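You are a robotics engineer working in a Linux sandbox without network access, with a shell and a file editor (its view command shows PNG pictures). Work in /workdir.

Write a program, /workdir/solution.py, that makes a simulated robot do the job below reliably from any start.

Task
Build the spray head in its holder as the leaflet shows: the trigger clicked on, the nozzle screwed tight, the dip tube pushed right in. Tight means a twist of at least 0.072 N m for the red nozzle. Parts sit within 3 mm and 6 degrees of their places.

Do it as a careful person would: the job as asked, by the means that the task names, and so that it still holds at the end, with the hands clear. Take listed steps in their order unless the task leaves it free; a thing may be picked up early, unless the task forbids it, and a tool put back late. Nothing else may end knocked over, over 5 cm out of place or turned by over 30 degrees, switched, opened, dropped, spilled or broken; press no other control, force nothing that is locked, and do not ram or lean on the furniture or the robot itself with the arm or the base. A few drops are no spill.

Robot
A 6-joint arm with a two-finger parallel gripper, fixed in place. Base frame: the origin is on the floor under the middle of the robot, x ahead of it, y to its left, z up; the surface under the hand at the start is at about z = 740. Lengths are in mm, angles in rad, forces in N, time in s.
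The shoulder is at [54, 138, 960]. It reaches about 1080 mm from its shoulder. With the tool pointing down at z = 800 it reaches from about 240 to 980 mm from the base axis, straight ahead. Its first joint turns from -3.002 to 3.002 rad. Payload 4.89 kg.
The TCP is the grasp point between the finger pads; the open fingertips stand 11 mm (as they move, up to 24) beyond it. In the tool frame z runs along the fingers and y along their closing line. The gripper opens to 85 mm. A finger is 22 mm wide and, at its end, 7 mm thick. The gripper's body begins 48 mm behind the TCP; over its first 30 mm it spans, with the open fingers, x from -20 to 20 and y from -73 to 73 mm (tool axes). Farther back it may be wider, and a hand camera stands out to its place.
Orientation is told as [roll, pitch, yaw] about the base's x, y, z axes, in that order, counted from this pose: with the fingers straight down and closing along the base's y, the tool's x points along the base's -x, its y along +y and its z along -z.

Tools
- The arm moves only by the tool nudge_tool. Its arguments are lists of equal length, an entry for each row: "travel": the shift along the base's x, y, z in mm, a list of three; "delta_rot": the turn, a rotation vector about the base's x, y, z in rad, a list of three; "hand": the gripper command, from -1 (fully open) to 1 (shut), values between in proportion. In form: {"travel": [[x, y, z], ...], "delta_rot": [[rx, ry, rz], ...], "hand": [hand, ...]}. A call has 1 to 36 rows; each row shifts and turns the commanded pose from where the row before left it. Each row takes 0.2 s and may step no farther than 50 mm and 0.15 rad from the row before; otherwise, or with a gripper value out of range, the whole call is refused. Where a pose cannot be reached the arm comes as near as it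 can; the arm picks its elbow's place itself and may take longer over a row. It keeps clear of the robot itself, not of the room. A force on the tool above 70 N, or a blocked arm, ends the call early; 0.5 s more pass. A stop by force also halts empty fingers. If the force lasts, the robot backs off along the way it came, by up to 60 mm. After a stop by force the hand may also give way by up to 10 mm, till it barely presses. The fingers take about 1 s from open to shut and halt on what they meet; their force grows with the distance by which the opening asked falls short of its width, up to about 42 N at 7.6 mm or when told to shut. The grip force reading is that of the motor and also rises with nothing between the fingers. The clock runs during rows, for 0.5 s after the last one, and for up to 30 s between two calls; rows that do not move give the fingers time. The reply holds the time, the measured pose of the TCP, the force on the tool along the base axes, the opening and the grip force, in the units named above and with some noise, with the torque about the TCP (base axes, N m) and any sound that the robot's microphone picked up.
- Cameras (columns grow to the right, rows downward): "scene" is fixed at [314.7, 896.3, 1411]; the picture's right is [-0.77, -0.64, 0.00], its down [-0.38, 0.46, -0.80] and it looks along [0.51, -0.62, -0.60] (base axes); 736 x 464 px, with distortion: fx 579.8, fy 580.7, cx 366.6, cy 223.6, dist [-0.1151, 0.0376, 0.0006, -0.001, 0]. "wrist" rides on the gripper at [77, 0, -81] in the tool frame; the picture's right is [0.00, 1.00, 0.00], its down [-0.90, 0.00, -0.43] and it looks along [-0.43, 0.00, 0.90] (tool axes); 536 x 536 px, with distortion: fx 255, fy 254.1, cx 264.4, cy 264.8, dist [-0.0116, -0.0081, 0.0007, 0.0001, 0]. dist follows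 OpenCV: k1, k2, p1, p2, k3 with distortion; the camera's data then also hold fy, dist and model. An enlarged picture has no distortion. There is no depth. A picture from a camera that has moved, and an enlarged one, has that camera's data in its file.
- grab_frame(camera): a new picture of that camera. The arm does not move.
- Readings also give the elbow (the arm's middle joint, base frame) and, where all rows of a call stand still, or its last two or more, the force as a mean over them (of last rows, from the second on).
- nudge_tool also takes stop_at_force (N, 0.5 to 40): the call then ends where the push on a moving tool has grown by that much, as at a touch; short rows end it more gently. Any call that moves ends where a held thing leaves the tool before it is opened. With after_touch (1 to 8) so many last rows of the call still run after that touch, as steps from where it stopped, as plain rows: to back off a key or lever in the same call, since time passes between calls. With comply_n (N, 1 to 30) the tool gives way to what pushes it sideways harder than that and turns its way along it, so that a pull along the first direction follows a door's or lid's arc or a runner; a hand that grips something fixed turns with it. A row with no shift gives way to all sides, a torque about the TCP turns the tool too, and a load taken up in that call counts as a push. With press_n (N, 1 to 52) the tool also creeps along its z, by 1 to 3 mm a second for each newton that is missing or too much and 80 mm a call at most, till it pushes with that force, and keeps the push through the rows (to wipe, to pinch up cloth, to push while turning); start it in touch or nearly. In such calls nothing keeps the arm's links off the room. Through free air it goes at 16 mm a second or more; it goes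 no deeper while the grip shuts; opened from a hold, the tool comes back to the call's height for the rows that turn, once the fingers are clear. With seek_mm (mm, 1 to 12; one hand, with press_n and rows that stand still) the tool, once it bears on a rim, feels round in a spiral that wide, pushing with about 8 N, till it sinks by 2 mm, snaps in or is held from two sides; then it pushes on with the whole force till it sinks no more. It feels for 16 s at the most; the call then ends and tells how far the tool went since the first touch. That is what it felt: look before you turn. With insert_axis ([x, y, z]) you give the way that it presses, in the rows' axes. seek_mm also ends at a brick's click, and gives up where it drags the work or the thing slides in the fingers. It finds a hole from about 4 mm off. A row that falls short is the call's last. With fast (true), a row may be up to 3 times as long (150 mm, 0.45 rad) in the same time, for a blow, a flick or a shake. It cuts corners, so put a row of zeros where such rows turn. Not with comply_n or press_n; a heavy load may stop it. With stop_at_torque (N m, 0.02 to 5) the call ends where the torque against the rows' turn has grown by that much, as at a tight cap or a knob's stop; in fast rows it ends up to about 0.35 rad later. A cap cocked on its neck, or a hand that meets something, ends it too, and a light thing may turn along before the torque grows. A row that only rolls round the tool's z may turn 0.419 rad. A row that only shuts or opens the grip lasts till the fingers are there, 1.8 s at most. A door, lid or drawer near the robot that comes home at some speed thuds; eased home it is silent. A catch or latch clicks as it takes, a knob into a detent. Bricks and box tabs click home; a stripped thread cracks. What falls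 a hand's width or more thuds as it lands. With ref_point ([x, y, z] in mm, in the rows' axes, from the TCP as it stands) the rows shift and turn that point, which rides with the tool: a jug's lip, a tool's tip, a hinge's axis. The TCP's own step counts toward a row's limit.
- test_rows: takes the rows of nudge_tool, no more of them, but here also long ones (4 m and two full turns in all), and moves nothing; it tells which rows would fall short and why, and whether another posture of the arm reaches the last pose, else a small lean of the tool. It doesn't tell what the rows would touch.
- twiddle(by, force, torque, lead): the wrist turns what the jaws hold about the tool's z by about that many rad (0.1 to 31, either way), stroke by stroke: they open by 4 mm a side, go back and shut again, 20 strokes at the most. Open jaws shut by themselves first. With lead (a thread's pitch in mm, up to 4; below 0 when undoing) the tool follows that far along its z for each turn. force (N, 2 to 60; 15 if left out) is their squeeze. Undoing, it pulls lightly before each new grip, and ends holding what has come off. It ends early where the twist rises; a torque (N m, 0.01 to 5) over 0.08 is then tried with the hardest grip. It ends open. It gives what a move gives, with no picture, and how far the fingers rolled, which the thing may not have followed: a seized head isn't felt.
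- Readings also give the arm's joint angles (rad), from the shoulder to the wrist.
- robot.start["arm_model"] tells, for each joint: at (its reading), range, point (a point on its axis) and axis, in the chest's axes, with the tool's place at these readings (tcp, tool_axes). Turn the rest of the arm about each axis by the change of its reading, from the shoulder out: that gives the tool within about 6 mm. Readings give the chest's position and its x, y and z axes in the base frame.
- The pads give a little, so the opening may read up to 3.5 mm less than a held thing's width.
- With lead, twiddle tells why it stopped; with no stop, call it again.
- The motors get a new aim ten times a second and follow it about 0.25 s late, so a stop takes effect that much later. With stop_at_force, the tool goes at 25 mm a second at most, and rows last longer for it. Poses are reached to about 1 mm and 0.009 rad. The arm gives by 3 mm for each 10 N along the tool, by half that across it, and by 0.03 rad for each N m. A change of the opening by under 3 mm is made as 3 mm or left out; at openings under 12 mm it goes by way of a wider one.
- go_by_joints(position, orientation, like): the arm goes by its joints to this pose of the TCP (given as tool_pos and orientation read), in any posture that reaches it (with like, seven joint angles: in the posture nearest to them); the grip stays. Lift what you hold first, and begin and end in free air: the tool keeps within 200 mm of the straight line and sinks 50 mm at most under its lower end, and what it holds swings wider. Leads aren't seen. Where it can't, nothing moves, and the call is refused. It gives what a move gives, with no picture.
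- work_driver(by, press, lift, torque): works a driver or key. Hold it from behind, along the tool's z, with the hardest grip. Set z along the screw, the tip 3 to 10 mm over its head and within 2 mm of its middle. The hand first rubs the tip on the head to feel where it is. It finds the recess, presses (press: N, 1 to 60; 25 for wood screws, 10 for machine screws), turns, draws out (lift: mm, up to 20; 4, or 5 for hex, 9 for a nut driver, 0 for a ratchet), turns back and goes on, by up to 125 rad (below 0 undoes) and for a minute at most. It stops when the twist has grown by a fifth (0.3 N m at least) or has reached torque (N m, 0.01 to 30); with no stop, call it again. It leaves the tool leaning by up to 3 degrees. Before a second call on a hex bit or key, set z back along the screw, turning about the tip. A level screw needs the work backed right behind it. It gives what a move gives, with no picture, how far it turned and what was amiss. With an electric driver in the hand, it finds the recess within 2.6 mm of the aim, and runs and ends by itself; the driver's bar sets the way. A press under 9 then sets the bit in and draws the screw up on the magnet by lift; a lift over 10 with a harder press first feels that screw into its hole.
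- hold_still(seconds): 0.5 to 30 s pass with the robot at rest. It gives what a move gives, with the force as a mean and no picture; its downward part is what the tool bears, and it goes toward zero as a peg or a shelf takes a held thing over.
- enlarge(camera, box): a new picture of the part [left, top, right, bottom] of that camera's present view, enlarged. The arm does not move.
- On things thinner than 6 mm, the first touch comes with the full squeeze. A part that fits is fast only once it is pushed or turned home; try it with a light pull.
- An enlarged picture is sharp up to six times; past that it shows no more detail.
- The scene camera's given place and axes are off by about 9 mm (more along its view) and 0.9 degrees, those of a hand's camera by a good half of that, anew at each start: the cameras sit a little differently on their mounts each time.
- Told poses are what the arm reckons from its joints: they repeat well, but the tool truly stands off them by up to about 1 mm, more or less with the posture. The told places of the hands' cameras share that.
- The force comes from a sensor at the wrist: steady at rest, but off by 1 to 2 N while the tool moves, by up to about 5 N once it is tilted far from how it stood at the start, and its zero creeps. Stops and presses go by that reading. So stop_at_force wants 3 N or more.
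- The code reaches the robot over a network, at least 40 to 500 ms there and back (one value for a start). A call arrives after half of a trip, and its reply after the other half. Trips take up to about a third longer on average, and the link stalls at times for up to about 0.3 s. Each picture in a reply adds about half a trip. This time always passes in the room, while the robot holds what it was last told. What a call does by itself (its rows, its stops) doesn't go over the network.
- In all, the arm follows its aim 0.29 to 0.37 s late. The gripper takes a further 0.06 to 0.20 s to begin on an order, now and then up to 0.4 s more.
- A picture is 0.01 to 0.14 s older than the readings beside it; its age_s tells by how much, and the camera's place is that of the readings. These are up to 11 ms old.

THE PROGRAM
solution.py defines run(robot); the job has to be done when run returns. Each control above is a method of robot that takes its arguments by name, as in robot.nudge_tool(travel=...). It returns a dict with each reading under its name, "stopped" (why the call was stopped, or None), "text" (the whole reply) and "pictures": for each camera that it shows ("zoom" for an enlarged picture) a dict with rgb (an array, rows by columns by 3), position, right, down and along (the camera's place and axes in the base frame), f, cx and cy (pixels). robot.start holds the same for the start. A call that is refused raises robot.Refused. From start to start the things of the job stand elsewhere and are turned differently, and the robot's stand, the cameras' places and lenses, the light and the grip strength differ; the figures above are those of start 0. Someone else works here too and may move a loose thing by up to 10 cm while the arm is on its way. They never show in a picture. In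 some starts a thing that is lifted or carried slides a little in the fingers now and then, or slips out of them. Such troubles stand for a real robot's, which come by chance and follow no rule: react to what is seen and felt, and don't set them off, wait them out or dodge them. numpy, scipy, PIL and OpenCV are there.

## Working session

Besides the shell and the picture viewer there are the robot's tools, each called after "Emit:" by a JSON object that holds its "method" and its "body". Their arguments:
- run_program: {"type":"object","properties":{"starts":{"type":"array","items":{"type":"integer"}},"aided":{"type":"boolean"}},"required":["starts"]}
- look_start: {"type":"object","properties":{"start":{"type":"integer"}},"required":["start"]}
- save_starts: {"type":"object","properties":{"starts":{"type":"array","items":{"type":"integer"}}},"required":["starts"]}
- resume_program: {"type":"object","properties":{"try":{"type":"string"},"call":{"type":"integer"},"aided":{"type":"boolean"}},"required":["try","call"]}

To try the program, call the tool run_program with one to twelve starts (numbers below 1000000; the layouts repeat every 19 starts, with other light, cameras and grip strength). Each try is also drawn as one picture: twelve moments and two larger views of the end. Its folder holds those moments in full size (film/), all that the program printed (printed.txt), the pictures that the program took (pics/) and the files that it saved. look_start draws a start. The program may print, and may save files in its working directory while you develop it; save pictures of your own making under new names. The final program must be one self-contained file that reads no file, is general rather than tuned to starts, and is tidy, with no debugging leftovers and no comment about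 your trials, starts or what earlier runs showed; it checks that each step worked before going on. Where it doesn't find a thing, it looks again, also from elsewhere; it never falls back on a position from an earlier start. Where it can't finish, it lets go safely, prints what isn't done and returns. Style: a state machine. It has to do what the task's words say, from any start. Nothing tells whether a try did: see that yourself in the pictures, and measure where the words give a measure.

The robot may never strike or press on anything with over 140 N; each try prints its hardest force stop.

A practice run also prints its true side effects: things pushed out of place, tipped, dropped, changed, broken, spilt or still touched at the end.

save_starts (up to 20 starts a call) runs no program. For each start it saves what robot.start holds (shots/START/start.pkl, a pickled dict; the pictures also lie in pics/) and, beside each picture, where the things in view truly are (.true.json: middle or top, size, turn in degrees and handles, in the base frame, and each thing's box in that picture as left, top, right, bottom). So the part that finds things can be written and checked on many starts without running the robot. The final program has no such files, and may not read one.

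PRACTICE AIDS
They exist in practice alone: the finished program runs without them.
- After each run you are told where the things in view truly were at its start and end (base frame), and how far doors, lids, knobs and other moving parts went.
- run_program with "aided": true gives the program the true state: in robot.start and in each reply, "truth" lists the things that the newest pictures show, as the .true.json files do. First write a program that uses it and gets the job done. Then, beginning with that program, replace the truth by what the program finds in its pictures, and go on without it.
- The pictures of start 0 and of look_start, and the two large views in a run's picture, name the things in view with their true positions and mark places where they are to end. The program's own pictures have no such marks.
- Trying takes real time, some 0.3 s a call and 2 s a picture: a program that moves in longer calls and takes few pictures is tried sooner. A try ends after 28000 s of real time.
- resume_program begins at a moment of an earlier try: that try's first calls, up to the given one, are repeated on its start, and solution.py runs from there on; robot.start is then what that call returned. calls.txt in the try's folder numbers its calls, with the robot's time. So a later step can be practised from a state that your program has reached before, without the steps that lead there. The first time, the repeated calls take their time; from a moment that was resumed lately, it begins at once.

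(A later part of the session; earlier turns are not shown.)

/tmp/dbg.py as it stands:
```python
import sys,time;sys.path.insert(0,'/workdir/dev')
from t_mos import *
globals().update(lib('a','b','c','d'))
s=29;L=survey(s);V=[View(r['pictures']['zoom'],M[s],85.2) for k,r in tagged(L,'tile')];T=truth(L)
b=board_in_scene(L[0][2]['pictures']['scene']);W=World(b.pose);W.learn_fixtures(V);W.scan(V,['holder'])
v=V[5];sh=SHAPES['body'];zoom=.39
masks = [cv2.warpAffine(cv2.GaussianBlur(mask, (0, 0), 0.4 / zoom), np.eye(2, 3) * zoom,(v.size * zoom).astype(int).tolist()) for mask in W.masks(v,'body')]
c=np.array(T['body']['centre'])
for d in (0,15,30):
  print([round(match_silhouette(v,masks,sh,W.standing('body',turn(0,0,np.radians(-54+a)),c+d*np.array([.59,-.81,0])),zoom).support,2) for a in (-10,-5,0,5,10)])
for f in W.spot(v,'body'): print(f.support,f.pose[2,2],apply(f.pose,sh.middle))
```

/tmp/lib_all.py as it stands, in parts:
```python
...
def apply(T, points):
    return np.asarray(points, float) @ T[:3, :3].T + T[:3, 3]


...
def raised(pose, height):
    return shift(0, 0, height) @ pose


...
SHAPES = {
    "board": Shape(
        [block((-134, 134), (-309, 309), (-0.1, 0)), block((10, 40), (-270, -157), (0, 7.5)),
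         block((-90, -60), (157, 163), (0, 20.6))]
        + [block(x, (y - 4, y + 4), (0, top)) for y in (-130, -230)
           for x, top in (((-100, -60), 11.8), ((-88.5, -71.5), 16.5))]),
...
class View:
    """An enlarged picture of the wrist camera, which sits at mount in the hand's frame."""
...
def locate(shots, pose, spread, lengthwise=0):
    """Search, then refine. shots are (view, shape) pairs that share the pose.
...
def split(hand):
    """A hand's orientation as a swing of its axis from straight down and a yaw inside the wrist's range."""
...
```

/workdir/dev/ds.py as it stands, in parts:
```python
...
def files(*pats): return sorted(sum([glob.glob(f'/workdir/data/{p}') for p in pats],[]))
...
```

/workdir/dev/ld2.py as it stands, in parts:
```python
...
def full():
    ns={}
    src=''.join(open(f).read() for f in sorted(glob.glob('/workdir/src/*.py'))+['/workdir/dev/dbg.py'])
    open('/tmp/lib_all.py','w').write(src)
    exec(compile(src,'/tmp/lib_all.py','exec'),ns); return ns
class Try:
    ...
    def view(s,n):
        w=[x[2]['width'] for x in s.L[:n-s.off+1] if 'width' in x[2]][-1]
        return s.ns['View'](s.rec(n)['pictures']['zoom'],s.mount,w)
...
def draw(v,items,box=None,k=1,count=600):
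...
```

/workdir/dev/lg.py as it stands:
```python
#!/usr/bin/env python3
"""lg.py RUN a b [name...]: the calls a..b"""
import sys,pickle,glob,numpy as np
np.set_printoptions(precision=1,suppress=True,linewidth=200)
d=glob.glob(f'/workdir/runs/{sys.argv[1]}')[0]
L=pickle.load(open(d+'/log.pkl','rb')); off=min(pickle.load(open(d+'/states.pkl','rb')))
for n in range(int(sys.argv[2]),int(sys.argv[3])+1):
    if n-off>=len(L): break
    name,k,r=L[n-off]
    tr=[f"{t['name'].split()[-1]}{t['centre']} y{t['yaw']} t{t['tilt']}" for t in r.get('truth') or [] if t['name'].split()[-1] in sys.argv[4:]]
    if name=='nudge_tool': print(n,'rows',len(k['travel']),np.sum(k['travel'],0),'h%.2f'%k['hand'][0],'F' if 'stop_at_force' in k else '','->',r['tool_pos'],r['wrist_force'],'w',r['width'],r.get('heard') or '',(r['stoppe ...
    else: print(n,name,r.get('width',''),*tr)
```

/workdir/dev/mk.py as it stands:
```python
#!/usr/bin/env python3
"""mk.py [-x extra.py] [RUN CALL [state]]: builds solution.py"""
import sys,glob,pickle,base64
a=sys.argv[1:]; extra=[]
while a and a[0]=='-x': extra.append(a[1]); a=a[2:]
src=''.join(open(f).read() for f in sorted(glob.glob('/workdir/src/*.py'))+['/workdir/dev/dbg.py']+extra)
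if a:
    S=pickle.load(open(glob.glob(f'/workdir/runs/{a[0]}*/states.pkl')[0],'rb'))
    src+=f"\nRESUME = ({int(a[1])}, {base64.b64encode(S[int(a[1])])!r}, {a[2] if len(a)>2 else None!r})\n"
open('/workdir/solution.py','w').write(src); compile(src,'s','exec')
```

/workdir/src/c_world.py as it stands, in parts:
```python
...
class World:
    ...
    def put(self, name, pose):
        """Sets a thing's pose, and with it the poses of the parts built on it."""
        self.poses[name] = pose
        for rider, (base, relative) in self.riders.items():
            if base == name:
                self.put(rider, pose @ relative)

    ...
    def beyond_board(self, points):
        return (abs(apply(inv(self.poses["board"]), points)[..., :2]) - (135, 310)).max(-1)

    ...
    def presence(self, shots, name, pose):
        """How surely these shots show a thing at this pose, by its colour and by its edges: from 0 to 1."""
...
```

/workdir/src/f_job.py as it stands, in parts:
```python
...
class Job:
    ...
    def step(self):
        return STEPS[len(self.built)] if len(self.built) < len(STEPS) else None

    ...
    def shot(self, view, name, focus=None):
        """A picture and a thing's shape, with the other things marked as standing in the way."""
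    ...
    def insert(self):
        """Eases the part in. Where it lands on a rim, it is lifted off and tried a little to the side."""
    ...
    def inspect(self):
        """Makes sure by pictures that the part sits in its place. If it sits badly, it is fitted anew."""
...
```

View /tmp/a.png

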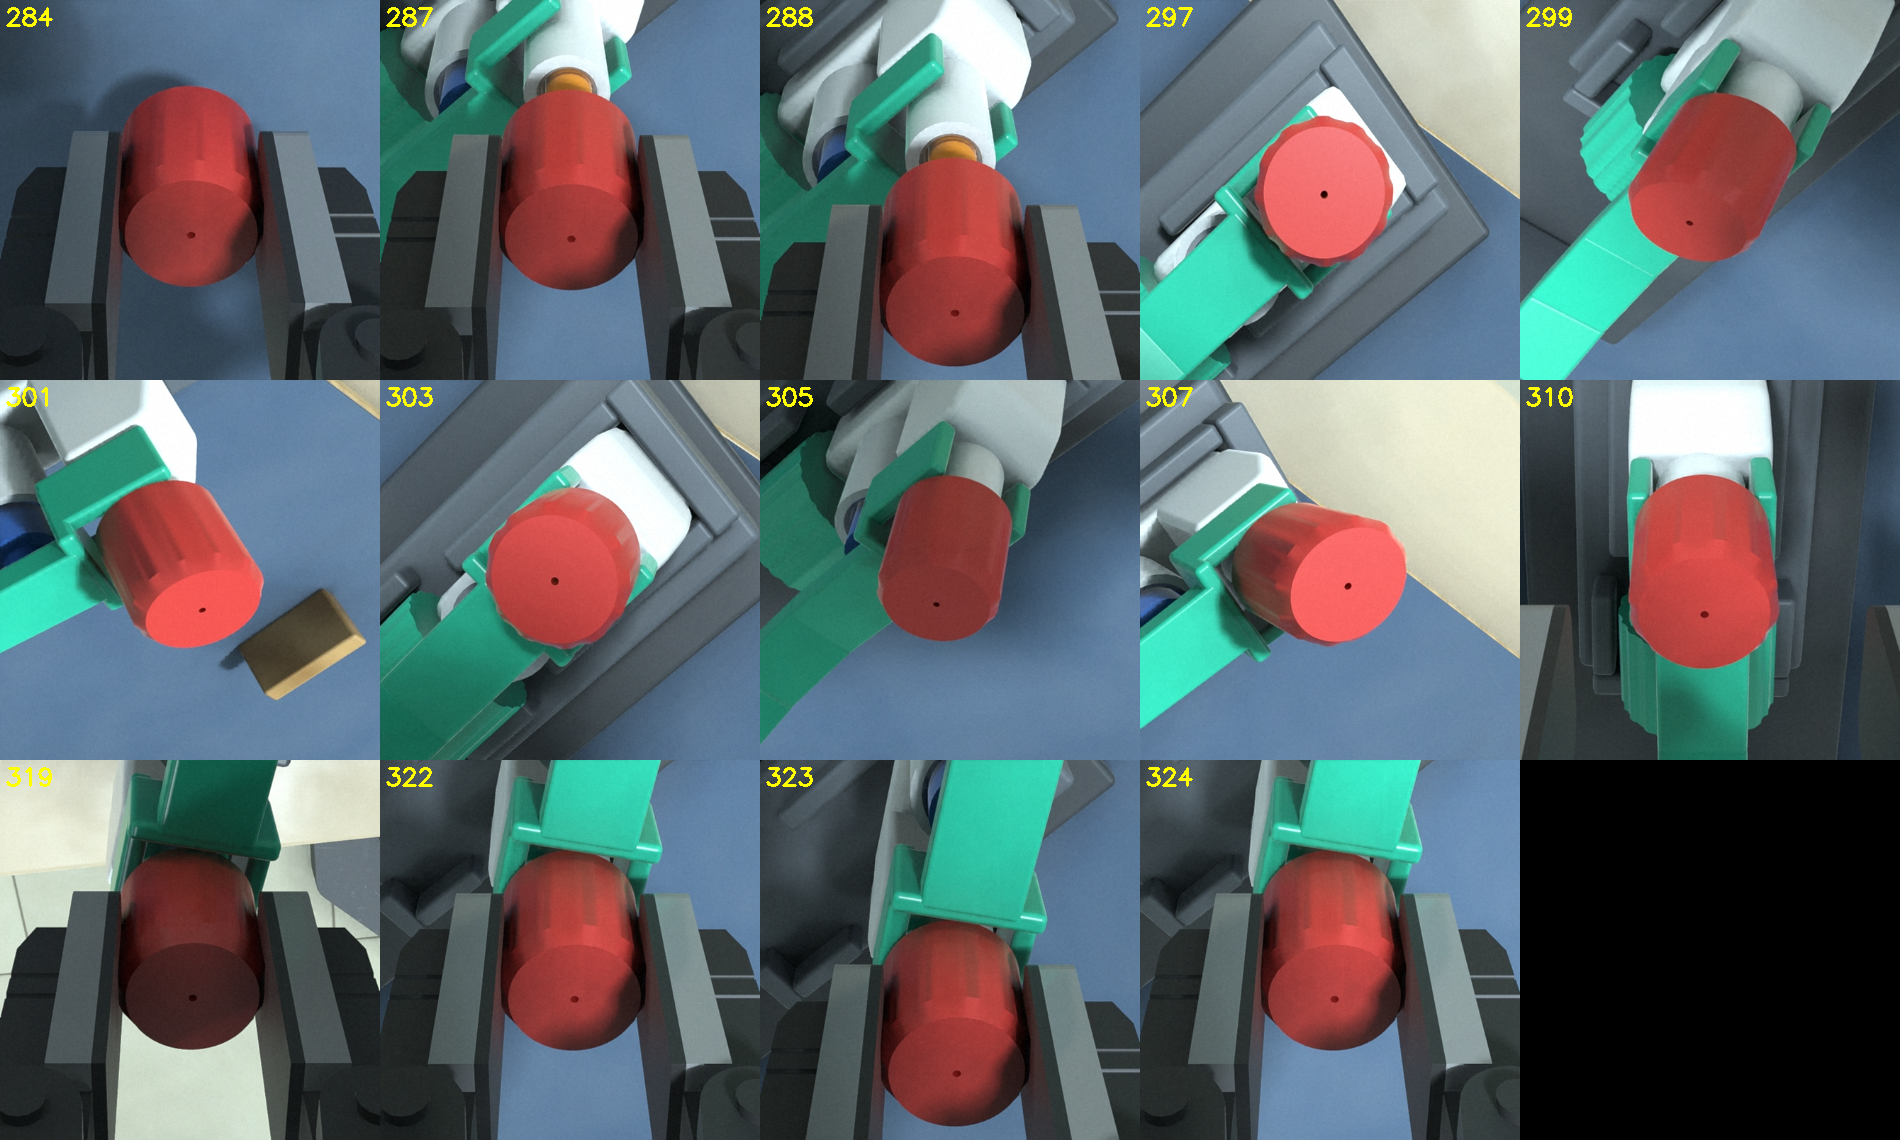

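```bash
cd /workdir && python3 dev/mk.py && grep -h "AFTER nozzle" runs/02[5-9]*/debug.txt runs/030*/debug.txt | cut -c1-80 | sort -k4,4n | head -70; grep -h twiddled runs/028*/debug.txt runs/030*/debug.txt | cut -c1-260 | head -30
```

```text
[319] AFTER nozzle 0.572 0.658 [-0.1  -0.33] [-0.48] 0.025 True TRUE [583.0, 415
[519] AFTER nozzle 0.593 0.625 [-0.16 -0.34] [0.36] 0.045 True TRUE [684.0, 427.
[496] AFTER nozzle 0.595 0.601 [-0.05 -0.  ] [0.32] 0.015 True TRUE [640.0, 431.
[348] AFTER nozzle 0.617 0.66 [-0.11 -0.5 ] [0.06] 0.027 True TRUE [590.0, 398.0
[349] AFTER nozzle 0.617 0.637 [-0.21 -0.05] [0.42] 0.034 True TRUE [632.0, 465.
[367] AFTER nozzle 0.625 0.67 [ 0.78 -0.79] [0.13] 0.038 True TRUE [536.0, 382.0
[408] AFTER nozzle 0.636 0.666 [-0.03 -0.14] [0.05] 0.02 True TRUE [590.0, 397.0
[389] AFTER nozzle 0.639 0.653 [0.14 0.  ] [-0.17] 0.025 True TRUE [651.0, 246.0
[293] AFTER nozzle 0.655 0.689 [-0.02 -0.04] [-0.03] 0.022 True TRUE [461.0, 335
[299] AFTER nozzle 0.659 0.679 [-0.01 -0.16] [-0.26] 0.019 True TRUE [712.0, 283
[520] AFTER nozzle 0.659 0.642 [-0.17 -0.57] [-0.19] 0.023 True TRUE [639.0, 430
[321] AFTER nozzle 0.66 0.737 [-0.02  0.04] [0.01] 0.012 True TRUE [643.0, 292.0
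[494] AFTER nozzle 0.663 0.669 [-0.1  -0.08] [0.16] 0.038 True TRUE [658.0, 338.
[265] AFTER nozzle 0.664 0.554 [-0.4   0.08] [0.57] 0.022 True TRUE [740.0, 284.
[590] AFTER nozzle 0.673 0.663 [-0.    0.07] [0.04] 0.031 True TRUE [633.0, 465.
[331] AFTER nozzle 0.674 0.667 [-0.22 -0.54] [-0.23] 0.041 True TRUE [679.0, 457
[714] AFTER nozzle 0.676 0.705 [-0.08 -0.14] [0.12] 0.022 True TRUE [536.0, 382.
[448] AFTER nozzle 0.679 0.672 [-0.25 -0.12] [-0.21] 0.04 True TRUE [740.0, 448.
[249] AFTER nozzle 0.687 0.68 [ 0.1  -0.13] [0.32] 0.036 True TRUE [572.0, 305.0
[384] AFTER nozzle 0.687 0.686 [-0.06  0.06] [0.28] 0.034 True TRUE [633.0, 465.
[250] AFTER nozzle 0.688 0.671 [-0.03 -0.06] [-0.11] 0.028 True TRUE [639.0, 430
[300] AFTER nozzle 0.69 0.607 [-0.23 -1.19] [0.41] 0.003 True TRUE [740.0, 447.0
[247] AFTER nozzle 0.701 0.677 [ 0.11 -0.11] [0.33] 0.03 True TRUE [583.0, 415.0
[511] AFTER nozzle 0.706 0.682 [-0.03 -0.24] [0.46] 0.036 True TRUE [568.0, 214.
[234] AFTER nozzle 0.723 0.668 [ 0.14 -0.1 ] [0.33] 0.034 True TRUE [619.0, 265.
[244] AFTER nozzle 0.725 0.71 [-0.04  0.1 ] [-0.04] 0.023 True TRUE [619.0, 265.
[343] AFTER nozzle 0.728 0.699 [ 0.13 -0.02] [0.01] 0.023 True TRUE [651.0, 247.
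[1036] AFTER nozzle 0.737 0.687 [-0.13 -0.48] [0.74] 0.007 True TRUE [591.0, 398
[389] AFTER nozzle 0.739 0.722 [-0.17 -0.15] [-0.07] 0.013 True TRUE [683.0, 427
[232] AFTER nozzle 0.745 0.728 [ 0.03 -0.26] [-0.14] 0.023 True TRUE [740.0, 284
[309] AFTER nozzle 0.757 0.731 [0.07 0.1 ] [0.24] 0.017 True TRUE [568.0, 213.0,
[288] AFTER nozzle 0.787 0.727 [-0.06 -0.17] [0.18] 0.007 True TRUE [639.0, 431.
[279] AFTER nozzle 0.789 0.709 [-0.07 -0.08] [0.36] 0.018 True TRUE [658.0, 338.
[295] AFTER nozzle 0.818 0.69 [-0.07 -0.17] [0.26] 0.002 True TRUE [790.0, 497.0
[507] AFTER nozzle 0.841 0.719 [-0.05 -0.08] [0.63] 0.013 True TRUE [632.0, 236.
[602] AFTER nozzle 0.853 0.742 [-0.01  0.07] [0.35] 0.003 True TRUE [619.0, 265.
[295] AFTER nozzle 0.86 0.752 [-0.12  0.01] [-0.32] 0.005 True TRUE [712.0, 283.
[354] AFTER nozzle 0.874 0.707 [-0.1  -0.17] [0.23] 0.003 True TRUE [790.0, 497.
[256] twiddled {'stopped': 'the twist at the wrist rose to the torque asked for', 'heard': None, 'fingers rolled': 12.601, 'strokes': 7, 'width': 31.4}
[399] twiddled {'stopped': 'the twist at the wrist rose to the torque asked for', 'heard': None, 'fingers rolled': 12.671, 'strokes': 7, 'width': 32.3}
[235] twiddled {'stopped': 'the twist at the wrist rose to the torque asked for', 'heard': None, 'fingers rolled': 12.706, 'strokes': 7, 'width': 32.5}
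[358] twiddled {'stopped': 'the twist at the wrist rose to the torque asked for', 'heard': None, 'fingers rolled': 12.846, 'strokes': 7, 'width': 30.8}
[240] twiddled {'stopped': 'the twist at the wrist rose to the torque asked for', 'heard': None, 'fingers rolled': 12.898, 'strokes': 7, 'width': 31.7}
[322] twiddled {'stopped': 'the twist at the wrist rose to the torque asked for', 'heard': None, 'fingers rolled': 12.881, 'strokes': 7, 'width': 31.0}
[284] twiddled {'stopped': 'the twist at the wrist rose to the torque asked for', 'heard': None, 'fingers rolled': 12.741, 'strokes': 7, 'width': 30.7}
[270] twiddled {'stopped': 'the twist at the wrist rose to the torque asked for', 'heard': None, 'fingers rolled': 12.898, 'strokes': 7, 'width': 31.6}
[312] twiddled {'stopped': 'the twist at the wrist rose to the torque asked for', 'heard': None, 'fingers rolled': 12.828, 'strokes': 7, 'width': 32.4}
[238] twiddled {'stopped': 'the twist at the wrist rose to the torque asked for', 'heard': None, 'fingers rolled': 12.985, 'strokes': 7, 'width': 31.5}
[340] twiddled {'stopped': 'the twist at the wrist rose to the torque asked for', 'heard': None, 'fingers rolled': 12.846, 'strokes': 7, 'width': 32.0}
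[511] twiddled {'stopped': 'the twist at the wrist rose to the torque asked for', 'heard': None, 'fingers rolled': 12.409, 'strokes': 7, 'width': 31.3}
[286] twiddled {'stopped': 'the twist at the wrist rose to the torque asked for', 'heard': None, 'fingers rolled': 12.846, 'strokes': 7, 'width': 30.7}
[380] twiddled {'stopped': 'the twist at the wrist rose to the torque asked for', 'heard': None, 'fingers rolled': 12.933, 'strokes': 7, 'width': 31.5}
[375] twiddled {'stopped': 'the twist at the wrist rose to the torque asked for', 'heard': None, 'fingers rolled': 12.846, 'strokes': 7, 'width': 32.1}
[241] twiddled {'stopped': 'the twist at the wrist rose to the torque asked for', 'heard': None, 'fingers rolled': 12.863, 'strokes': 7, 'width': 31.2}
[300] twiddled {'stopped': 'the twist at the wrist rose to the torque asked for', 'heard': None, 'fingers rolled': 12.881, 'strokes': 7, 'width': 30.8}
[291] twiddled {'stopped': 'the twist at the wrist rose to the torque asked for', 'heard': None, 'fingers rolled': 13.003, 'strokes': 7, 'width': 32.0}
[334] twiddled {'stopped': 'the twist at the wrist rose to the torque asked for', 'heard': None, 'fingers rolled': 12.881, 'strokes': 7, 'width': 31.2}
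[290] twiddled {'stopped': 'the twist at the wrist rose to the torque asked for', 'heard': None, 'fingers rolled': 12.846, 'strokes': 7, 'width': 31.7}
[498] twiddled {'stopped': 'the twist at the wrist rose to the torque asked for', 'heard': None, 'fingers rolled': 12.898, 'strokes': 7, 'width': 31.7}
[223] twiddled {'stopped': 'the twist at the wrist rose to the torque asked for', 'heard': None, 'fingers rolled': 12.828, 'strokes': 7, 'width': 31.9}
[339] twiddled {'stopped': 'the twist at the wrist rose to the torque asked for', 'heard': None, 'fingers rolled': 12.985, 'strokes': 7, 'width': 31.2}
[225] twiddled {'stopped': 'the twist at the wrist rose to the torque asked for', 'heard': None, 'fingers rolled': 12.619, 'strokes': 7, 'width': 31.4}
```

Emit:
{"method": "run_program", "body": {"starts": [200,210], "aided": true}}

```text
start 200: the program ran to its end; ended at 955 s after 486 calls; force stops 1, the hardest at 70 N; side effects: none; picture: runs/032_start200/film.png
truly, at the start (base frame, mm): spray head holder middle [534.0, 311.0, 772.0], turned -18.0 degrees; pump body middle [663.0, 537.0, 785.0], turned -54.0 degrees; steel spring middle [438.0, 71.0, 756.0], turned -47.0 degrees; blue piston middle [681.0, 93.0, 761.0], turned -52.0 degrees; orange swirl pin middle [563.0, 175.0, 759.0], turned -161.0 degrees; white dip tube middle [466.0, 139.0, 752.0], turned 147.0 degrees; green trigger middle [495.0, 513.0, 765.0], turned -90.0 degrees; red nozzle middle [697.0, -20.0, 750.0], turned -141.0 degrees; blue work board middle [570.0, 320.0, 755.0], turned -90.0 degrees
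truly, at the end (base frame, mm): spray head holder middle [534.0, 311.0, 772.0], turned -18.0 degrees; pump body middle [484.0, 327.0, 809.0], turned -18.0 degrees; blue piston middle [483.0, 327.0, 819.0], turned -52.0 degrees; white dip tube middle [580.0, 295.0, 789.0], turned -18.0 degrees; green trigger middle [491.0, 325.0, 834.0], turned -18.0 degrees; red nozzle middle [461.0, 335.0, 844.0], turned -115.0 degrees; blue work board middle [570.0, 320.0, 755.0], turned -90.0 degrees; leaflet middle [873.0, 413.0, 873.0], turned -90.0 degrees
setback: the tube is not between the fingers
setback: the tube is not between the fingers
setback: there is no place to look from
setback: the tube is not between the fingers
setback: the tube is not between the fingers
setback: there is no place to look from
setback: there is no place to look from
setback: the part has left the fingers
done: the spray head is built

start 210: the program ran to its end; ended at 799 s after 415 calls; force stops 0; side effects: none; picture: runs/032_start210/film.png
truly, at the start (base frame, mm): spray head holder middle [586.0, 299.0, 772.0], turned 125.0 degrees; pump body middle [741.0, 481.0, 785.0], turned 73.0 degrees; steel spring middle [636.0, -9.0, 756.0], turned 131.0 degrees; blue piston middle [742.0, 185.0, 761.0], turned -160.0 degrees; orange swirl pin middle [672.0, 77.0, 759.0], turned -151.0 degrees; white dip tube middle [539.0, 62.0, 762.0], turned 46.0 degrees; green trigger middle [572.0, 468.0, 757.0], turned -12.0 degrees; red nozzle middle [743.0, 1.0, 760.0], turned -143.0 degrees
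truly, at the end (base frame, mm): spray head holder middle [587.0, 299.0, 772.0], turned 125.0 degrees; pump body middle [617.0, 256.0, 809.0], turned 125.0 degrees; blue piston middle [618.0, 255.0, 819.0], turned 146.0 degrees; white dip tube middle [559.0, 338.0, 789.0], turned 125.0 degrees; green trigger middle [613.0, 262.0, 834.0], turned 125.0 degrees; red nozzle middle [631.0, 235.0, 844.0], turned 153.0 degrees; blue work board middle [620.0, 270.0, 755.0], turned -90.0 degrees; leaflet middle [907.0, 234.0, 873.0], turned -84.0 degrees
setback: the part has left the fingers
setback: the part has left the fingers
done: the spray head is built
```

```bash
cd /workdir && grep -n "AFTER nozzle" runs/032_start200/debug.txt; awk '/AFTER nozzle/{f=1} f' runs/032_start200/debug.txt | cut -c1-250 | head -150
```

```text
186:[282] AFTER nozzle 0.572 0.582 [-0.25 -0.21] [0.53] 0.032 True TRUE [461.0, 335.0, 844.0] yaw -114.0 tilt 0 TRUE [485.0, 328.0, 809.0] yaw -17.0 tilt 0
[282] AFTER nozzle 0.572 0.582 [-0.25 -0.21] [0.53] 0.032 True TRUE [461.0, 335.0, 844.0] yaw -114.0 tilt 0 TRUE [485.0, 328.0, 809.0] yaw -17.0 tilt 0
[282] STATE find tube t=556 cpu=72
[289]   examine ['0.43(0.83/0.0/2)', '0.13(0.67/0.0/-0)', '0.43(0.84/0.0/2)', '0.43(0.85/0.0/2)']
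[289] study tube [] 0.845 [529.34  99.65 753.98] x->57.5 z[-0.836  0.549  0.001] middle [465.84 141.4  754.06] TRUE [466.0, 139.0, 752.0] yaw 147.0 tilt 0
[289] STATE plan tube t=565 cpu=79
[289] plan True 1 6.715 15 [488.42 126.56 774.8 ] x->146.7 z[-0.001  0.001 -1.   ] 5.75 [-20.77   0.    49.  ] x->166.3 z[ 1. -0.  0.]
[289] STATE pick tube t=565 cpu=79
[292] confirm tube False 0.91 [-0.1  -0.49 -0.  ] -0.001
[292] line up [-0.07 -0.44 -0.  ] [ 0.  0. -0.]
[296]   stopped: stopped in row 1: the force on the tool passed its limit at 70 N (the readings are from after the stop); the commanded pose is now the measured one
[296] gripped 0.0 of 6 short 0.0 standoff 19 [0.5 1.3 5.7] [-0.11, 0.2, -0.02]
[297] setback: the tube is not between the fingers
[297] STATE recover tube t=585 cpu=80
[299] STATE find tube t=592 cpu=80
[302]   scan tube ['0.79+0.97@[471. 147.]', '0.73+0.96@[470. 148.]', '0.73+0.97@[471. 147.]', '0.71+0.95@[470. 148.]', '0.64+0.92@[471. 147.]'] TRUE [470.0, 145.0, 752.0] yaw 146.0 tilt 135
[307]   examine ['0.44(0.84/-0.0/2)', '0.18(0.72/0.0/-1)', '0.45(0.84/0.0/2)', '0.45(0.85/-0.0/2)']
[307] study tube [] 0.846 [533.29 104.69 754.01] x->-123.1 z[-0.825  0.565 -0.001] middle [470.59 147.64 753.93] TRUE [470.0, 145.0, 752.0] yaw 146.0 tilt 135
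[307] STATE plan tube t=604 cpu=89
[307] plan True 3 6.694 15 [487.07 136.35 774.71] x->145.6 z[ 0.001 -0.001 -1.   ] 5.746 [-20.77   0.    56.  ] x->166.3 z[ 1. -0.  0.]
[307] STATE pick tube t=604 cpu=89
[310] confirm tube False 0.92 [-0.51 -0.16 -0.  ] -0.0
[310] line up [-0.51 -0.15 -0.  ] [ 0.  0. -0.]
[314] gripped 0.0 of 6 short 0.0 standoff 15 [-0.4  2.8  6. ] [-0.13, 0.13, -0.03]
[315] setback: the tube is not between the fingers
[315] STATE recover tube t=625 cpu=89
[317] STATE find tube t=632 cpu=89
[325]   examine ['0.34(0.77/-0.0/0)', '-0.31(0.65/-0.0/-6)', '0.34(0.78/-0.0/-0)', '0.33(0.77/-0.0/-0)']
[325] study tube [] 0.779 [529.66  99.68 751.64] x->-122.0 z[-0.823  0.568 -0.01 ] middle [467.09 142.81 750.91] TRUE [467.0, 140.0, 752.0] yaw 146.0 tilt 23
[325] STATE plan tube t=643 cpu=96
[325] STATE shove tube t=643 cpu=97
[325] shove [500.09 129.57 773.52] x->-30.0 z[-0.  0. -1.] [474.2  144.52 773.52] x->-30.0 z[-0.  0. -1.]
[331] STATE find tube t=668 cpu=98
[334]   scan tube ['0.78+0.96@[462. 136.]', '0.74+0.89@[463. 135.]', '0.71+0.96@[462. 136.]', '0.69+0.90@[462. 136.]', '0.67+0.95@[462. 136.]'] TRUE [462.0, 133.0, 752.0] yaw 146.0 tilt 135
[335] setback: there is no place to look from
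[335] STATE recover tube t=675 cpu=101
[336] STATE find tube t=679 cpu=101
[343]   examine ['0.45(0.85/0.0/2)', '-0.50(0.65/-0.1/-8)', '0.45(0.85/-0.0/2)', '0.45(0.85/-0.0/2)']
[343] study tube [] 0.853 [525.07  92.63 754.14] x->-123.3 z[-0.824  0.567 -0.001] middle [462.46 135.7  754.04] TRUE [462.0, 133.0, 752.0] yaw 146.0 tilt 135
[343] STATE plan tube t=686 cpu=108
[343] plan True 5 6.702 15 [473.15 128.35 774.82] x->145.5 z[ 0.001 -0.001 -1.   ] 5.742 [-20.77   0.    63.  ] x->166.3 z[ 1. -0.  0.]
[343] STATE pick tube t=686 cpu=108
[346] confirm tube False 0.9 [-0.63 -0.01  0.  ] -0.0
[346] line up [-0.63 -0.01  0.  ] [-0. -0. -0.]
[350] gripped 0.0 of 6 short 0.0 standoff 15 [-0.5  1.7  7.7] [-0.13, 0.14, -0.05]
[351] setback: the tube is not between the fingers
[351] STATE recover tube t=706 cpu=108
[353] STATE find tube t=713 cpu=108
[361]   examine ['0.44(0.85/0.0/2)', '0.20(0.72/0.0/-1)', '0.45(0.86/0.0/2)', '0.45(0.86/0.0/2)']
[361] study tube [] 0.859 [524.24  91.41 753.42] x->59.0 z[-0.825  0.565  0.003] middle [461.5  134.32 753.61] TRUE [462.0, 132.0, 752.0] yaw 146.0 tilt 180
[361] STATE plan tube t=724 cpu=114
[361] plan True 5 3.702 15 [472.28 126.95 774.35] x->145.6 z[-0.002  0.001 -1.   ] 5.742 [-20.77   0.    63.  ] x->166.3 z[ 1. -0.  0.]
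[361] STATE pick tube t=724 cpu=114
[364] confirm tube False 0.92 [-0.24 -0.4  -0.  ] -0.001
[364] line up [-0.21 -0.34 -0.  ] [ 0.  0. -0.]
[368] gripped 0.0 of 6 short 0.0 standoff 15 [-0.9  1.7 10.5] [-0.03, 0.12, -0.05]
[369] setback: the tube is not between the fingers
[369] STATE recover tube t=742 cpu=114
[371] STATE find tube t=749 cpu=114
[375] setback: there is no place to look from
[375] STATE recover tube t=754 cpu=115
[376] STATE find tube t=756 cpu=115
[379] setback: there is no place to look from
[379] STATE recover tube t=757 cpu=115
[380] STATE find tube t=759 cpu=115
[387]   examine ['0.44(0.85/0.0/2)', '-0.51(0.69/-0.1/-8)', '0.45(0.85/0.0/2)', '0.44(0.85/0.0/2)']
[387] study tube [] 0.855 [523.9   90.41 753.37] x->66.0 z[-0.832  0.555  0.004] middle [460.67 132.58 753.67] TRUE [461.0, 130.0, 752.0] yaw 147.0 tilt 113
[387] STATE plan tube t=766 cpu=121
[387] plan True 3 1.099 13 [477.38 121.43 774.36] x->146.3 z[-0.003  0.002 -1.   ] 5.746 [-20.77   0.    56.  ] x->166.3 z[ 1. -0.  0.]
[387] STATE pick tube t=766 cpu=121
[390] confirm tube False 0.95 [-0.3  -0.31 -0.  ] -0.001
[390] line up [-0.26 -0.26 -0.  ] [ 0.  0. -0.]
[394] gripped 5.5 of 6 short 0.0 standoff 23 [0.6 0.3 0.7] [-0.05, 0.08, -0.01]
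[395] STATE carry tube t=786 cpu=121
[397] in hand tube 0.68 [-0.29  0.01  0.  ] [-0.  0.  0.]
[397] in hand tube 0.82 [-1.7   0.12  2.05] [ 0.    0.01 -0.  ]
[402] in hand tube 0.8 [ 0.03 -0.07  0.  ] [-0. -0.  0.]
[402] in hand tube 0.83 [ 0.1  -0.06  0.45] [ 0.01 -0.01  0.  ]
[403] confirm holder False 0.9 [0.78 1.3  0.  ] -0.006
[403] line up [0.46 1.14 0.33] [-0.01 -0.   -0.01]
[404]   stopped: stopped in row 1: the held thing left the tool; the commanded pose is now the measured one
[404] setback: the part has left the fingers
[404] STATE recover tube t=802 cpu=124
[405] STATE find tube t=806 cpu=124
[408]   scan tube ['0.63+0.98@[615. 291.]', '0.61+0.98@[615. 291.]', '0.58+0.98@[615. 291.]', '0.53+0.88@[616. 292.]', '0.52+0.84@[615. 290.]'] TRUE [615.0, 290.0, 760.0] yaw -108.0 tilt 113
[413]   examine ['0.24(0.72/-0.0/4)', '-0.09(0.56/-0.1/-1)', '0.22(0.71/-0.0/4)', '-0.24(0.73/0.1/-4)']
[413] study tube [] 0.715 [638.79 364.24 760.01] x->143.3 z[-0.31  -0.951 -0.006] middle [615.21 291.99 759.54] TRUE [615.0, 290.0, 760.0] yaw -108.0 tilt 113
[413] STATE plan tube t=820 cpu=133
[413] plan False 9 5.476 15 [630.99 340.35 780.62] x->-108.1 z[ 0.002  0.006 -1.   ] 12.972 [615.03 447.97 773.15] x->-150.0 z[-0.023 -0.013 -1.   ]
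[413] STATE pick tube t=820 cpu=134
[416] confirm tube False 0.96 [ 0.09 -1.27 -0.  ] -0.002
[416] line up [ 0.05 -1.26 -0.  ] [-0.  0. -0.]
[418] confirm tube False 0.95 [ 0.08  0.13 -0.  ] 0.0
[418] line up [ 0.09  0.13 -0.  ] [-0.  0.  0.]
[422] gripped 6.0 of 6 short 0.0 standoff 15 [0.  0.2 0.5] [-0.02, 0.0, -0.01]
[423] STATE put_down tube t=844 cpu=135
[426]   stopped: stopped in row 11: the force on the tool changed by as much as was asked; the commanded pose now lies on the row's line, as far along as the tool got
[428]   stopped: stopped in row 4: the force on the tool changed by as much as was asked; the commanded pose now lies on the row's line, as far along as the tool got
[430]   stopped: stopped in row 4: the force on the tool changed by as much as was asked; the commanded pose now lies on the row's line, as far along as the tool got
[432] put down [0.02 0.17 0.47]
[434] STATE find tube t=864 cpu=135
[442]   examine ['0.48(0.87/0.0/1)', '-0.55(0.63/-0.1/-8)', '0.46(0.87/0.0/1)', '0.48(0.87/0.0/1)']
[442] study tube [] 0.869 [635.94 461.35 752.5 ] x->110.2 z[-0.864 -0.502  0.029] middle [570.25 423.18 754.73] TRUE [571.0, 422.0, 754.0] yaw -150.0 tilt 113
[442] STATE plan tube t=875 cpu=144
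[442] plan True 1 6.894 15 [594.11 437.05 774.69] x->-149.8 z[-0.025 -0.015 -1.   ] 5.753 [-20.77   0.    49.  ] x->73.6 z[ 1. -0. -0.]
[442] STATE pick tube t=875 cpu=144
[445] confirm tube False 0.89 [-0.03 -0.6  -0.  ] -0.001
[445] line up [-0.05 -0.55 -0.  ] [-0.  0. -0.]
[449] gripped 5.5 of 6 short 0.0 standoff 15 [1.  0.3 0.3] [-0.04, 0.15, -0.01]
[450] STATE carry tube t=896 cpu=145
[452] in hand tube 0.73 [-0.71 -0.01  0.  ] [-0. -0.  0.]
[452] in hand tube 0.81 [-0.49  0.07  1.71] [-0.    0.01 -0.  ]
[456] in hand tube 0.81 [0.02 0.01 0.  ] [-0. -0. -0.]
[456] in hand tube 0.7 [0.65 0.06 1.55] [-0.   -0.03  0.  ]
[457] confirm holder False 0.95 [ 0.08 -0.08 -0.  ] 0.002
[457] line up [0.09 0.01 0.  ] [ 0. -0.  0.]
[458] STATE lay_tube tube t=910 cpu=146
[462] lay 0 0.6 [1.1 0.4 1.1]
[462] STATE insert tube t=917 cpu=146
[464] insert 0 0 0 out 2.921 [ 1.2 -1.8  1.6]
[464] STATE push_tube tube t=922 cpu=146
[465] press [-0.7  0.2  0.5] -0.727 [ 0.5 -1.6  1.1] [-0.12, 0.1, -0.03] 5.5
[466] press [-2.2  0.2  0.2] -0.586 [ 1.3  0.3 -0.3] [-0.05, 0.2, -0.02] 5.5
[467] press [-3.   0.8  0.3] -0.332 [1.5 0.1 0.4] [-0.11, 0.21, -0.04] 5.5
[468] press [-3.   0.8  0.4] -0.805 [1.  0.1 0.6] [-0.11, 0.16, -0.04] 5.5
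[469] press [-3.5  0.8  0.5] 2.019 [ 3.3 -1.9  1.1] [-0.1, 0.09, -0.04] 5.5
[470] press [-3.4  1.3  0.4] 5.114 [ 6.4 -2.4  1.1] [-0.11, 0.06, 0.0] 5.5
[471] press [-3.4  1.3  0.4] 4.765 [ 6.1 -2.2  1.2] [-0.12, 0.06, -0.01] 5.5
[472] press [-3.6  1.6  0.6] 7.27 [ 8.2 -3.8  1.3] [-0.12, 0.04, 0.02] 5.5
[473] STATE release tube t=932 cpu=147
[475] STATE inspect tube t=935 cpu=147
[482] base 0.844 [-0.91 -0.1   0.  ] 0.006
[482] AFTER tube 0.876 0.742 [-0.15 -0.62] [0.27] 0.008 True TRUE [580.0, 295.0, 789.0] yaw -18.0 tilt 135 TRUE [484.0, 327.0, 809.0] yaw -18.0 tilt 0
[482] STATE find  t=946 cpu=149
[482] STATE finish  t=946 cpu=149
[486] FINAL body 0.802 0.666 TRUE [484.0, 327.0, 809.0] yaw -18.0 tilt 0
[486] FINAL trigger 0.837 0.616 TRUE [491.0, 325.0, 834.0] yaw -18.0 tilt 0
[486] FINAL nozzle 0.66 0.645 TRUE [461.0, 335.0, 844.0] yaw -115.0 tilt 0
[486] FINAL TRUE [534.0, 311.0, 772.0] yaw -18.0 tilt 0 TRUE [580.0, 295.0, 789.0] yaw -18.0 tilt 135
```

```bash
cd /workdir && cat runs/031_start200/pics/002_zoom.json; cat > dev/rp.py <<'E'
"""pictures of a run without log"""
import glob,os,json,cv2,numpy as np
class Pics:
    def __init__(s,run):
        d=f'/workdir/runs/{run}/'
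        calls=[l.split() for l in open(d+'calls.txt')]
        s.en=[int(c[0]) for c in calls if c[-1]=='enlarge']
        s.files=dict(zip(s.en,sorted(glob.glob(d+'pics/*_zoom.png'),key=lambda f:int(os.path.basename(f).split('_')[0]))))
    def pic(s,n):
        p=json.load(open(s.files[n][:-3]+'json')); p['rgb']=cv2.imread(s.files[n])[...,::-1].copy(); return p
E
python3 - <<'E'
import sys; sys.path.insert(0,'/workdir/dev')
from ld2 import *; from rp import *
ns=full(); globals().update(ns); ns['dov']=lambda *a:None
np.set_printoptions(precision=2,suppress=True,linewidth=220)
ns['dbg']=lambda *a: print(*a)
T=Try(ns,'032_start200'); P=Pics('031_start200')
ss=[n for n in sorted(T.S) if pickle.loads(T.S[n])[0]=='inspect' and T.job(n).step.part=='nozzle']
print(ss)
job=T.job(ss[0])
it=iter([297,299,301,303,305,307])
job.look_at=lambda *a,**k: View(P.pic(next(it)),T.mount,85)
print(job.inspect())
E
```

```text
{"position": [546.7, 44.3, 1112.9], "right": [0.0039, 1.0, 0.0058], "down": [0.9031, -0.006, 0.4294], "along": [0.4294, 0.0036, -0.9031], "f": 482.9, "cx": 267.8, "cy": 139.2, "age_s": 0.041}[275]
base 0.6273134550716304 [ 0.22 -0.12 -0.  ] 0.022145001784742765
AFTER nozzle 0.5678441190825255 0.6122647716804839 [-0.14 -0.3 ] [-1.39] 0.01939759844042458 True  
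<bound method Job.find of <Job object at 0x7f91d459b460>>
```

```bash
cd /workdir && grep -h "AFTER body" runs/032_start200/debug.txt | cut -c1-100; python3 - <<'E'
import sys; sys.path.insert(0,'/workdir/dev')
from ld2 import *; from rp import *
ns=full(); globals().update(ns); ns['dov']=lambda *a:None
np.set_printoptions(precision=2,suppress=True,linewidth=220)
T=Try(ns,'032_start200'); P=Pics('031_start200')
print([n for n in P.en if n<90])
job=T.job(275)
ims=[]
for grp in ([297,299,301],[303,305,307]):
    views=[View(P.pic(n),T.mount,85) for n in grp]
    for dz in (-1.5,0,1.5):
        job=T.job(275); w=job.world
        w.put('body',raised(w.poses['body'],dz)); w.put('nozzle',job.seat)
        base=locate([job.shot(v,'body') for v in views],w.poses['body'],(2,2,0,0,0,0.02)); w.put('body',base.pose)
        shots=[job.shot(v,'nozzle') for v in views]; home=job.seat
        fit=locate(shots,home,(2.5,2.5,2.5,.03,.03,.03),20)
        off=inv(home)@fit.pose
        print(grp,dz,round(base.support,2),round(fit.support,2),apply(off,SHAPES['nozzle'].middle)-SHAPES['nozzle'].middle,np.arccos(off[2,2]).round(3),apply(fit.pose,SHAPES['nozzle'].middle),w.presence(shots,'nozzle',fit.pose))
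        if dz==0: ims.append(np.hstack([draw(s[0],[(SHAPES['nozzle'],fit.pose)]) for s in shots]))
cv2.imwrite('/tmp/a.png',np.vstack(ims))
E
```

```text
[57] AFTER body 0.646 0.67 [0.29 0.56] [0.02] 0.011 False TRUE [485.0, 328.0, 809.0] yaw -18.0 tilt 
[2, 4, 7, 9, 11, 13, 15, 17, 19, 20, 22, 24, 26, 27, 29, 31, 34, 40, 43, 44, 54, 56, 58, 60, 61, 63, 65, 68, 83, 84, 86, 88]
[297, 299, 301] -1.5 0.65 0.59 [-0.15 -0.34  0.1 ] 0.015 [461.21 336.69 843.78] 0.6116610520860318
[297, 299, 301] 0 0.63 0.57 [-0.14 -0.3  -1.39] 0.019 [461.19 336.63 843.8 ] 0.6122647716804839
[297, 299, 301] 1.5 0.6 0.61 [-0.26 -0.13 -1.22] 0.019 [461.23 336.76 845.47] 0.5966810777763216
[303, 305, 307] -1.5 0.58 0.67 [-0.47 -0.34  0.08] 0.008 [461.47 336.96 843.77] 0.6046605365915099
[303, 305, 307] 0 0.57 0.66 [-0.36 -0.22 -1.47] 0.013 [461.49 336.97 843.72] 0.6027890466531431
[303, 305, 307] 1.5 0.48 0.66 [-0.32 -0.18 -2.93] 0.012 [461.48 336.96 843.75] 0.6046258858310505
```

View /tmp/a.png

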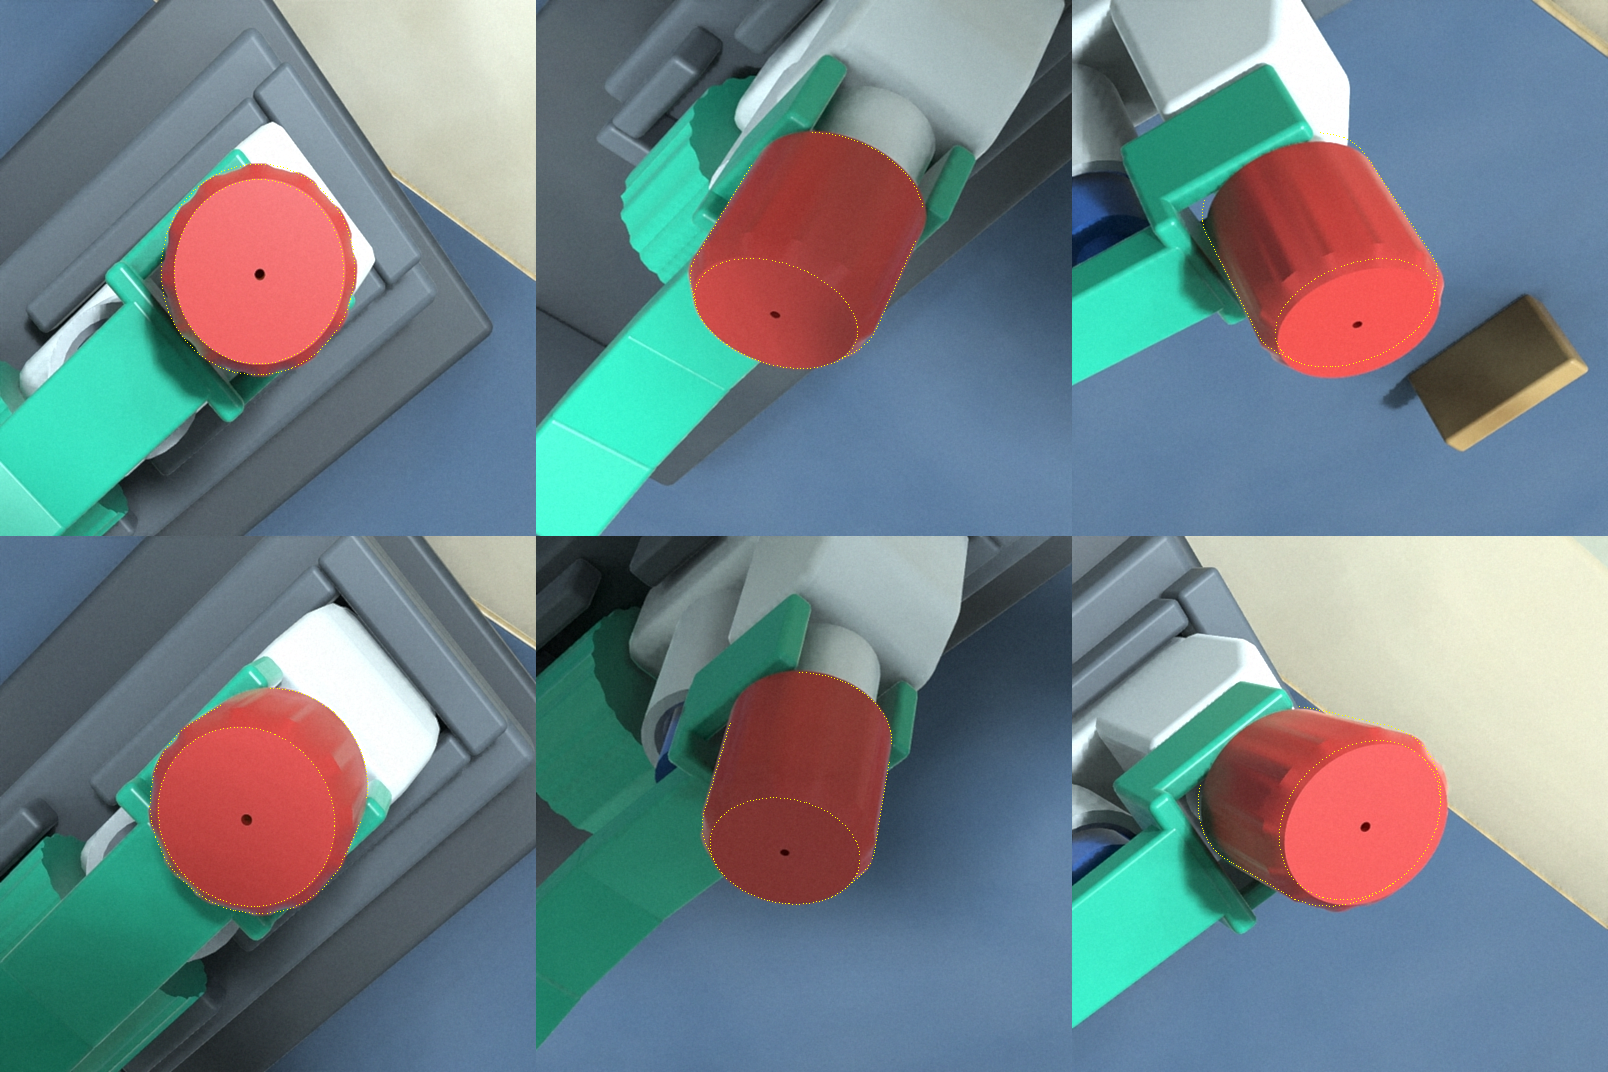

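```bash
cd /workdir && python3 - <<'E'
import glob,re,numpy as np
np.set_printoptions(precision=2,suppress=True,linewidth=220)
N=['body','spring','piston','trigger','pin','nozzle','tube']; R=[];X=[];TI=[]
for d in sorted(glob.glob('runs/02[6-9]*')+glob.glob('runs/03[02]*')):
    t=open(d+'/debug.txt').read(); r={};x={};ti={}
    for m in re.finditer(r'AFTER (\w+) ([\d.]+) ([\d.]+) \[(.*?)\] \[(.*?)\] ([\d.]+)',t):
        r[m[1]]=float(m[5]); x[m[1]]=np.hypot(*map(float,m[4].split())); ti[m[1]]=float(m[6])
    if len(r)==7: R.append([r[n] for n in N]); X.append([x[n] for n in N]); TI.append([ti[n] for n in N])
R=np.array(R); print(len(R)); print(R.mean(0),R.std(0),R.min(0),R.max(0),sep='\n')
A=R[:,1:6]+R[:,:1]; print('abs',A.mean(0),A.std(0),A.min(0),A.max(0))
print('across',np.max(X,0),'tilt',np.max(TI,0))
E
python3 dev/lg.py 032_start200 289 300 tube | cut -c1-200;  python3 - <<'E'
import sys; sys.path.insert(0,'/workdir/dev')
from ld2 import *
ns=full(); globals().update(ns)
T=Try(ns,'032_start200'); job=T.job(289); w=job.world
print(w.poses['board'], w.beyond_board(np.array([[488.4,126.6,0],[529,99.6,0],[402,183,0]])), apply(inv(w.poses['board']),[[488.4,126.6,754]]))
ims=[]
for n in (284,285,287,289,292):
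    try: v=T.view(n)
    except Exception as e: continue
    ims.append(draw(v,[(SHAPES['tube'],w.poses['tube']),(SHAPES['board'],w.poses['board'])],count=3000))
while len(ims)%3: ims.append(0*ims[0])
cv2.imwrite('/tmp/a.png',np.vstack([np.hstack(ims[i:i+3]) for i in range(0,len(ims),3)]))
E
```

```text
36
[ 0.5   0.51  0.25 -0.22  0.11  0.11  0.03]
[0.74 0.53 0.21 0.32 0.31 0.27 0.36]
[-1.51 -0.27 -0.31 -0.87 -0.39 -0.48 -0.61]
[1.56 1.79 0.56 0.74 0.88 0.63 0.73]
abs [1.01 0.74 0.28 0.6  0.61] [0.73 0.75 0.68 0.74 0.73] [-0.51 -1.07 -1.69 -1.06 -1.14] [2.91 1.89 1.47 1.72 1.67]
across [1.22 2.11 0.6  0.52 1.18 1.21 1.81] tilt [0.01 0.05 0.04 0.02 0.04 0.04 0.02]
289 enlarge  tube[466.0, 139.0, 752.0] y147.0 t0
290 rows 1 [0. 0. 0.] h0.41  -> [490.3, 49.7, 887.8] [0.1, 0.6, 0.7] w 24.8   tube[466.0, 139.0, 752.0] y147.0 t0
291 rows 11 [ -1.9  76.7 -94.2] h0.41  -> [488.2, 126.5, 793.8] [0.9, 0.6, 0.2] w 24.8   tube[466.0, 139.0, 752.0] y147.0 t0
292 enlarge  tube[466.0, 139.0, 752.0] y147.0 t0
293 rows 2 [ 0.  -0.4  0. ] h0.41  -> [488.2, 126.4, 793.9] [0.7, 0.9, 0.0] w 24.8   tube[466.0, 139.0, 752.0] y147.0 t0
294 rows 1 [0. 0. 0.] h0.65  -> [488.3, 126.4, 793.9] [1.1, 0.7, 0.4] w 14.8   tube[466.0, 139.0, 752.0] y147.0 t0
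295 rows 8 [  0.   0. -19.] h0.65 F -> [488.3, 126.3, 774.5] [1.1, 0.5, 0.0] w 14.8   tube[466.0, 139.0, 752.0] y147.0 t0
296 rows 1 [0. 0. 0.] h1.00  -> [488.2, 127.0, 777.6] [0.5, 1.3, 5.7] w 0.0  stopped in row 1: the force on the tool passe tube[467.0, 140.0, 752.0] y146.0 t13
297 rows 1 [0. 0. 0.] h0.65  -> [488.2, 127.0, 777.9] [1.3, 1.0, 0.2] w 14.8   tube[470.0, 145.0, 752.0] y146.0 t135
298 rows 8 [ 0.  0. 25.] h0.65 F -> [488.6, 126.6, 802.2] [0.6, 0.1, -0.1] w 14.8   tube[470.0, 145.0, 752.0] y146.0 t135
299 rows 21 [ 0.  0. 80.] h0.65 F -> [487.7, 126.8, 882.8] [0.6, -0.1, 0.3] w 14.8   tube[470.0, 145.0, 752.0] y146.0 t135
300 rows 10 [53.3 28.1 35.5] h0.65  -> [541.4, 155.0, 918.2] [0.1, 0.5, 0.3] w 14.8   tube[470.0, 145.0, 752.0] y146.0 t135
[[  1.    -0.     0.   570.55]
 [  0.     1.     0.   322.21]
 [ -0.    -0.     1.   748.7 ]
 [  0.     0.     0.     1.  ]] [-52.58 -87.45  33.74] [[ -82.42 -195.49    5.3 ]]
```

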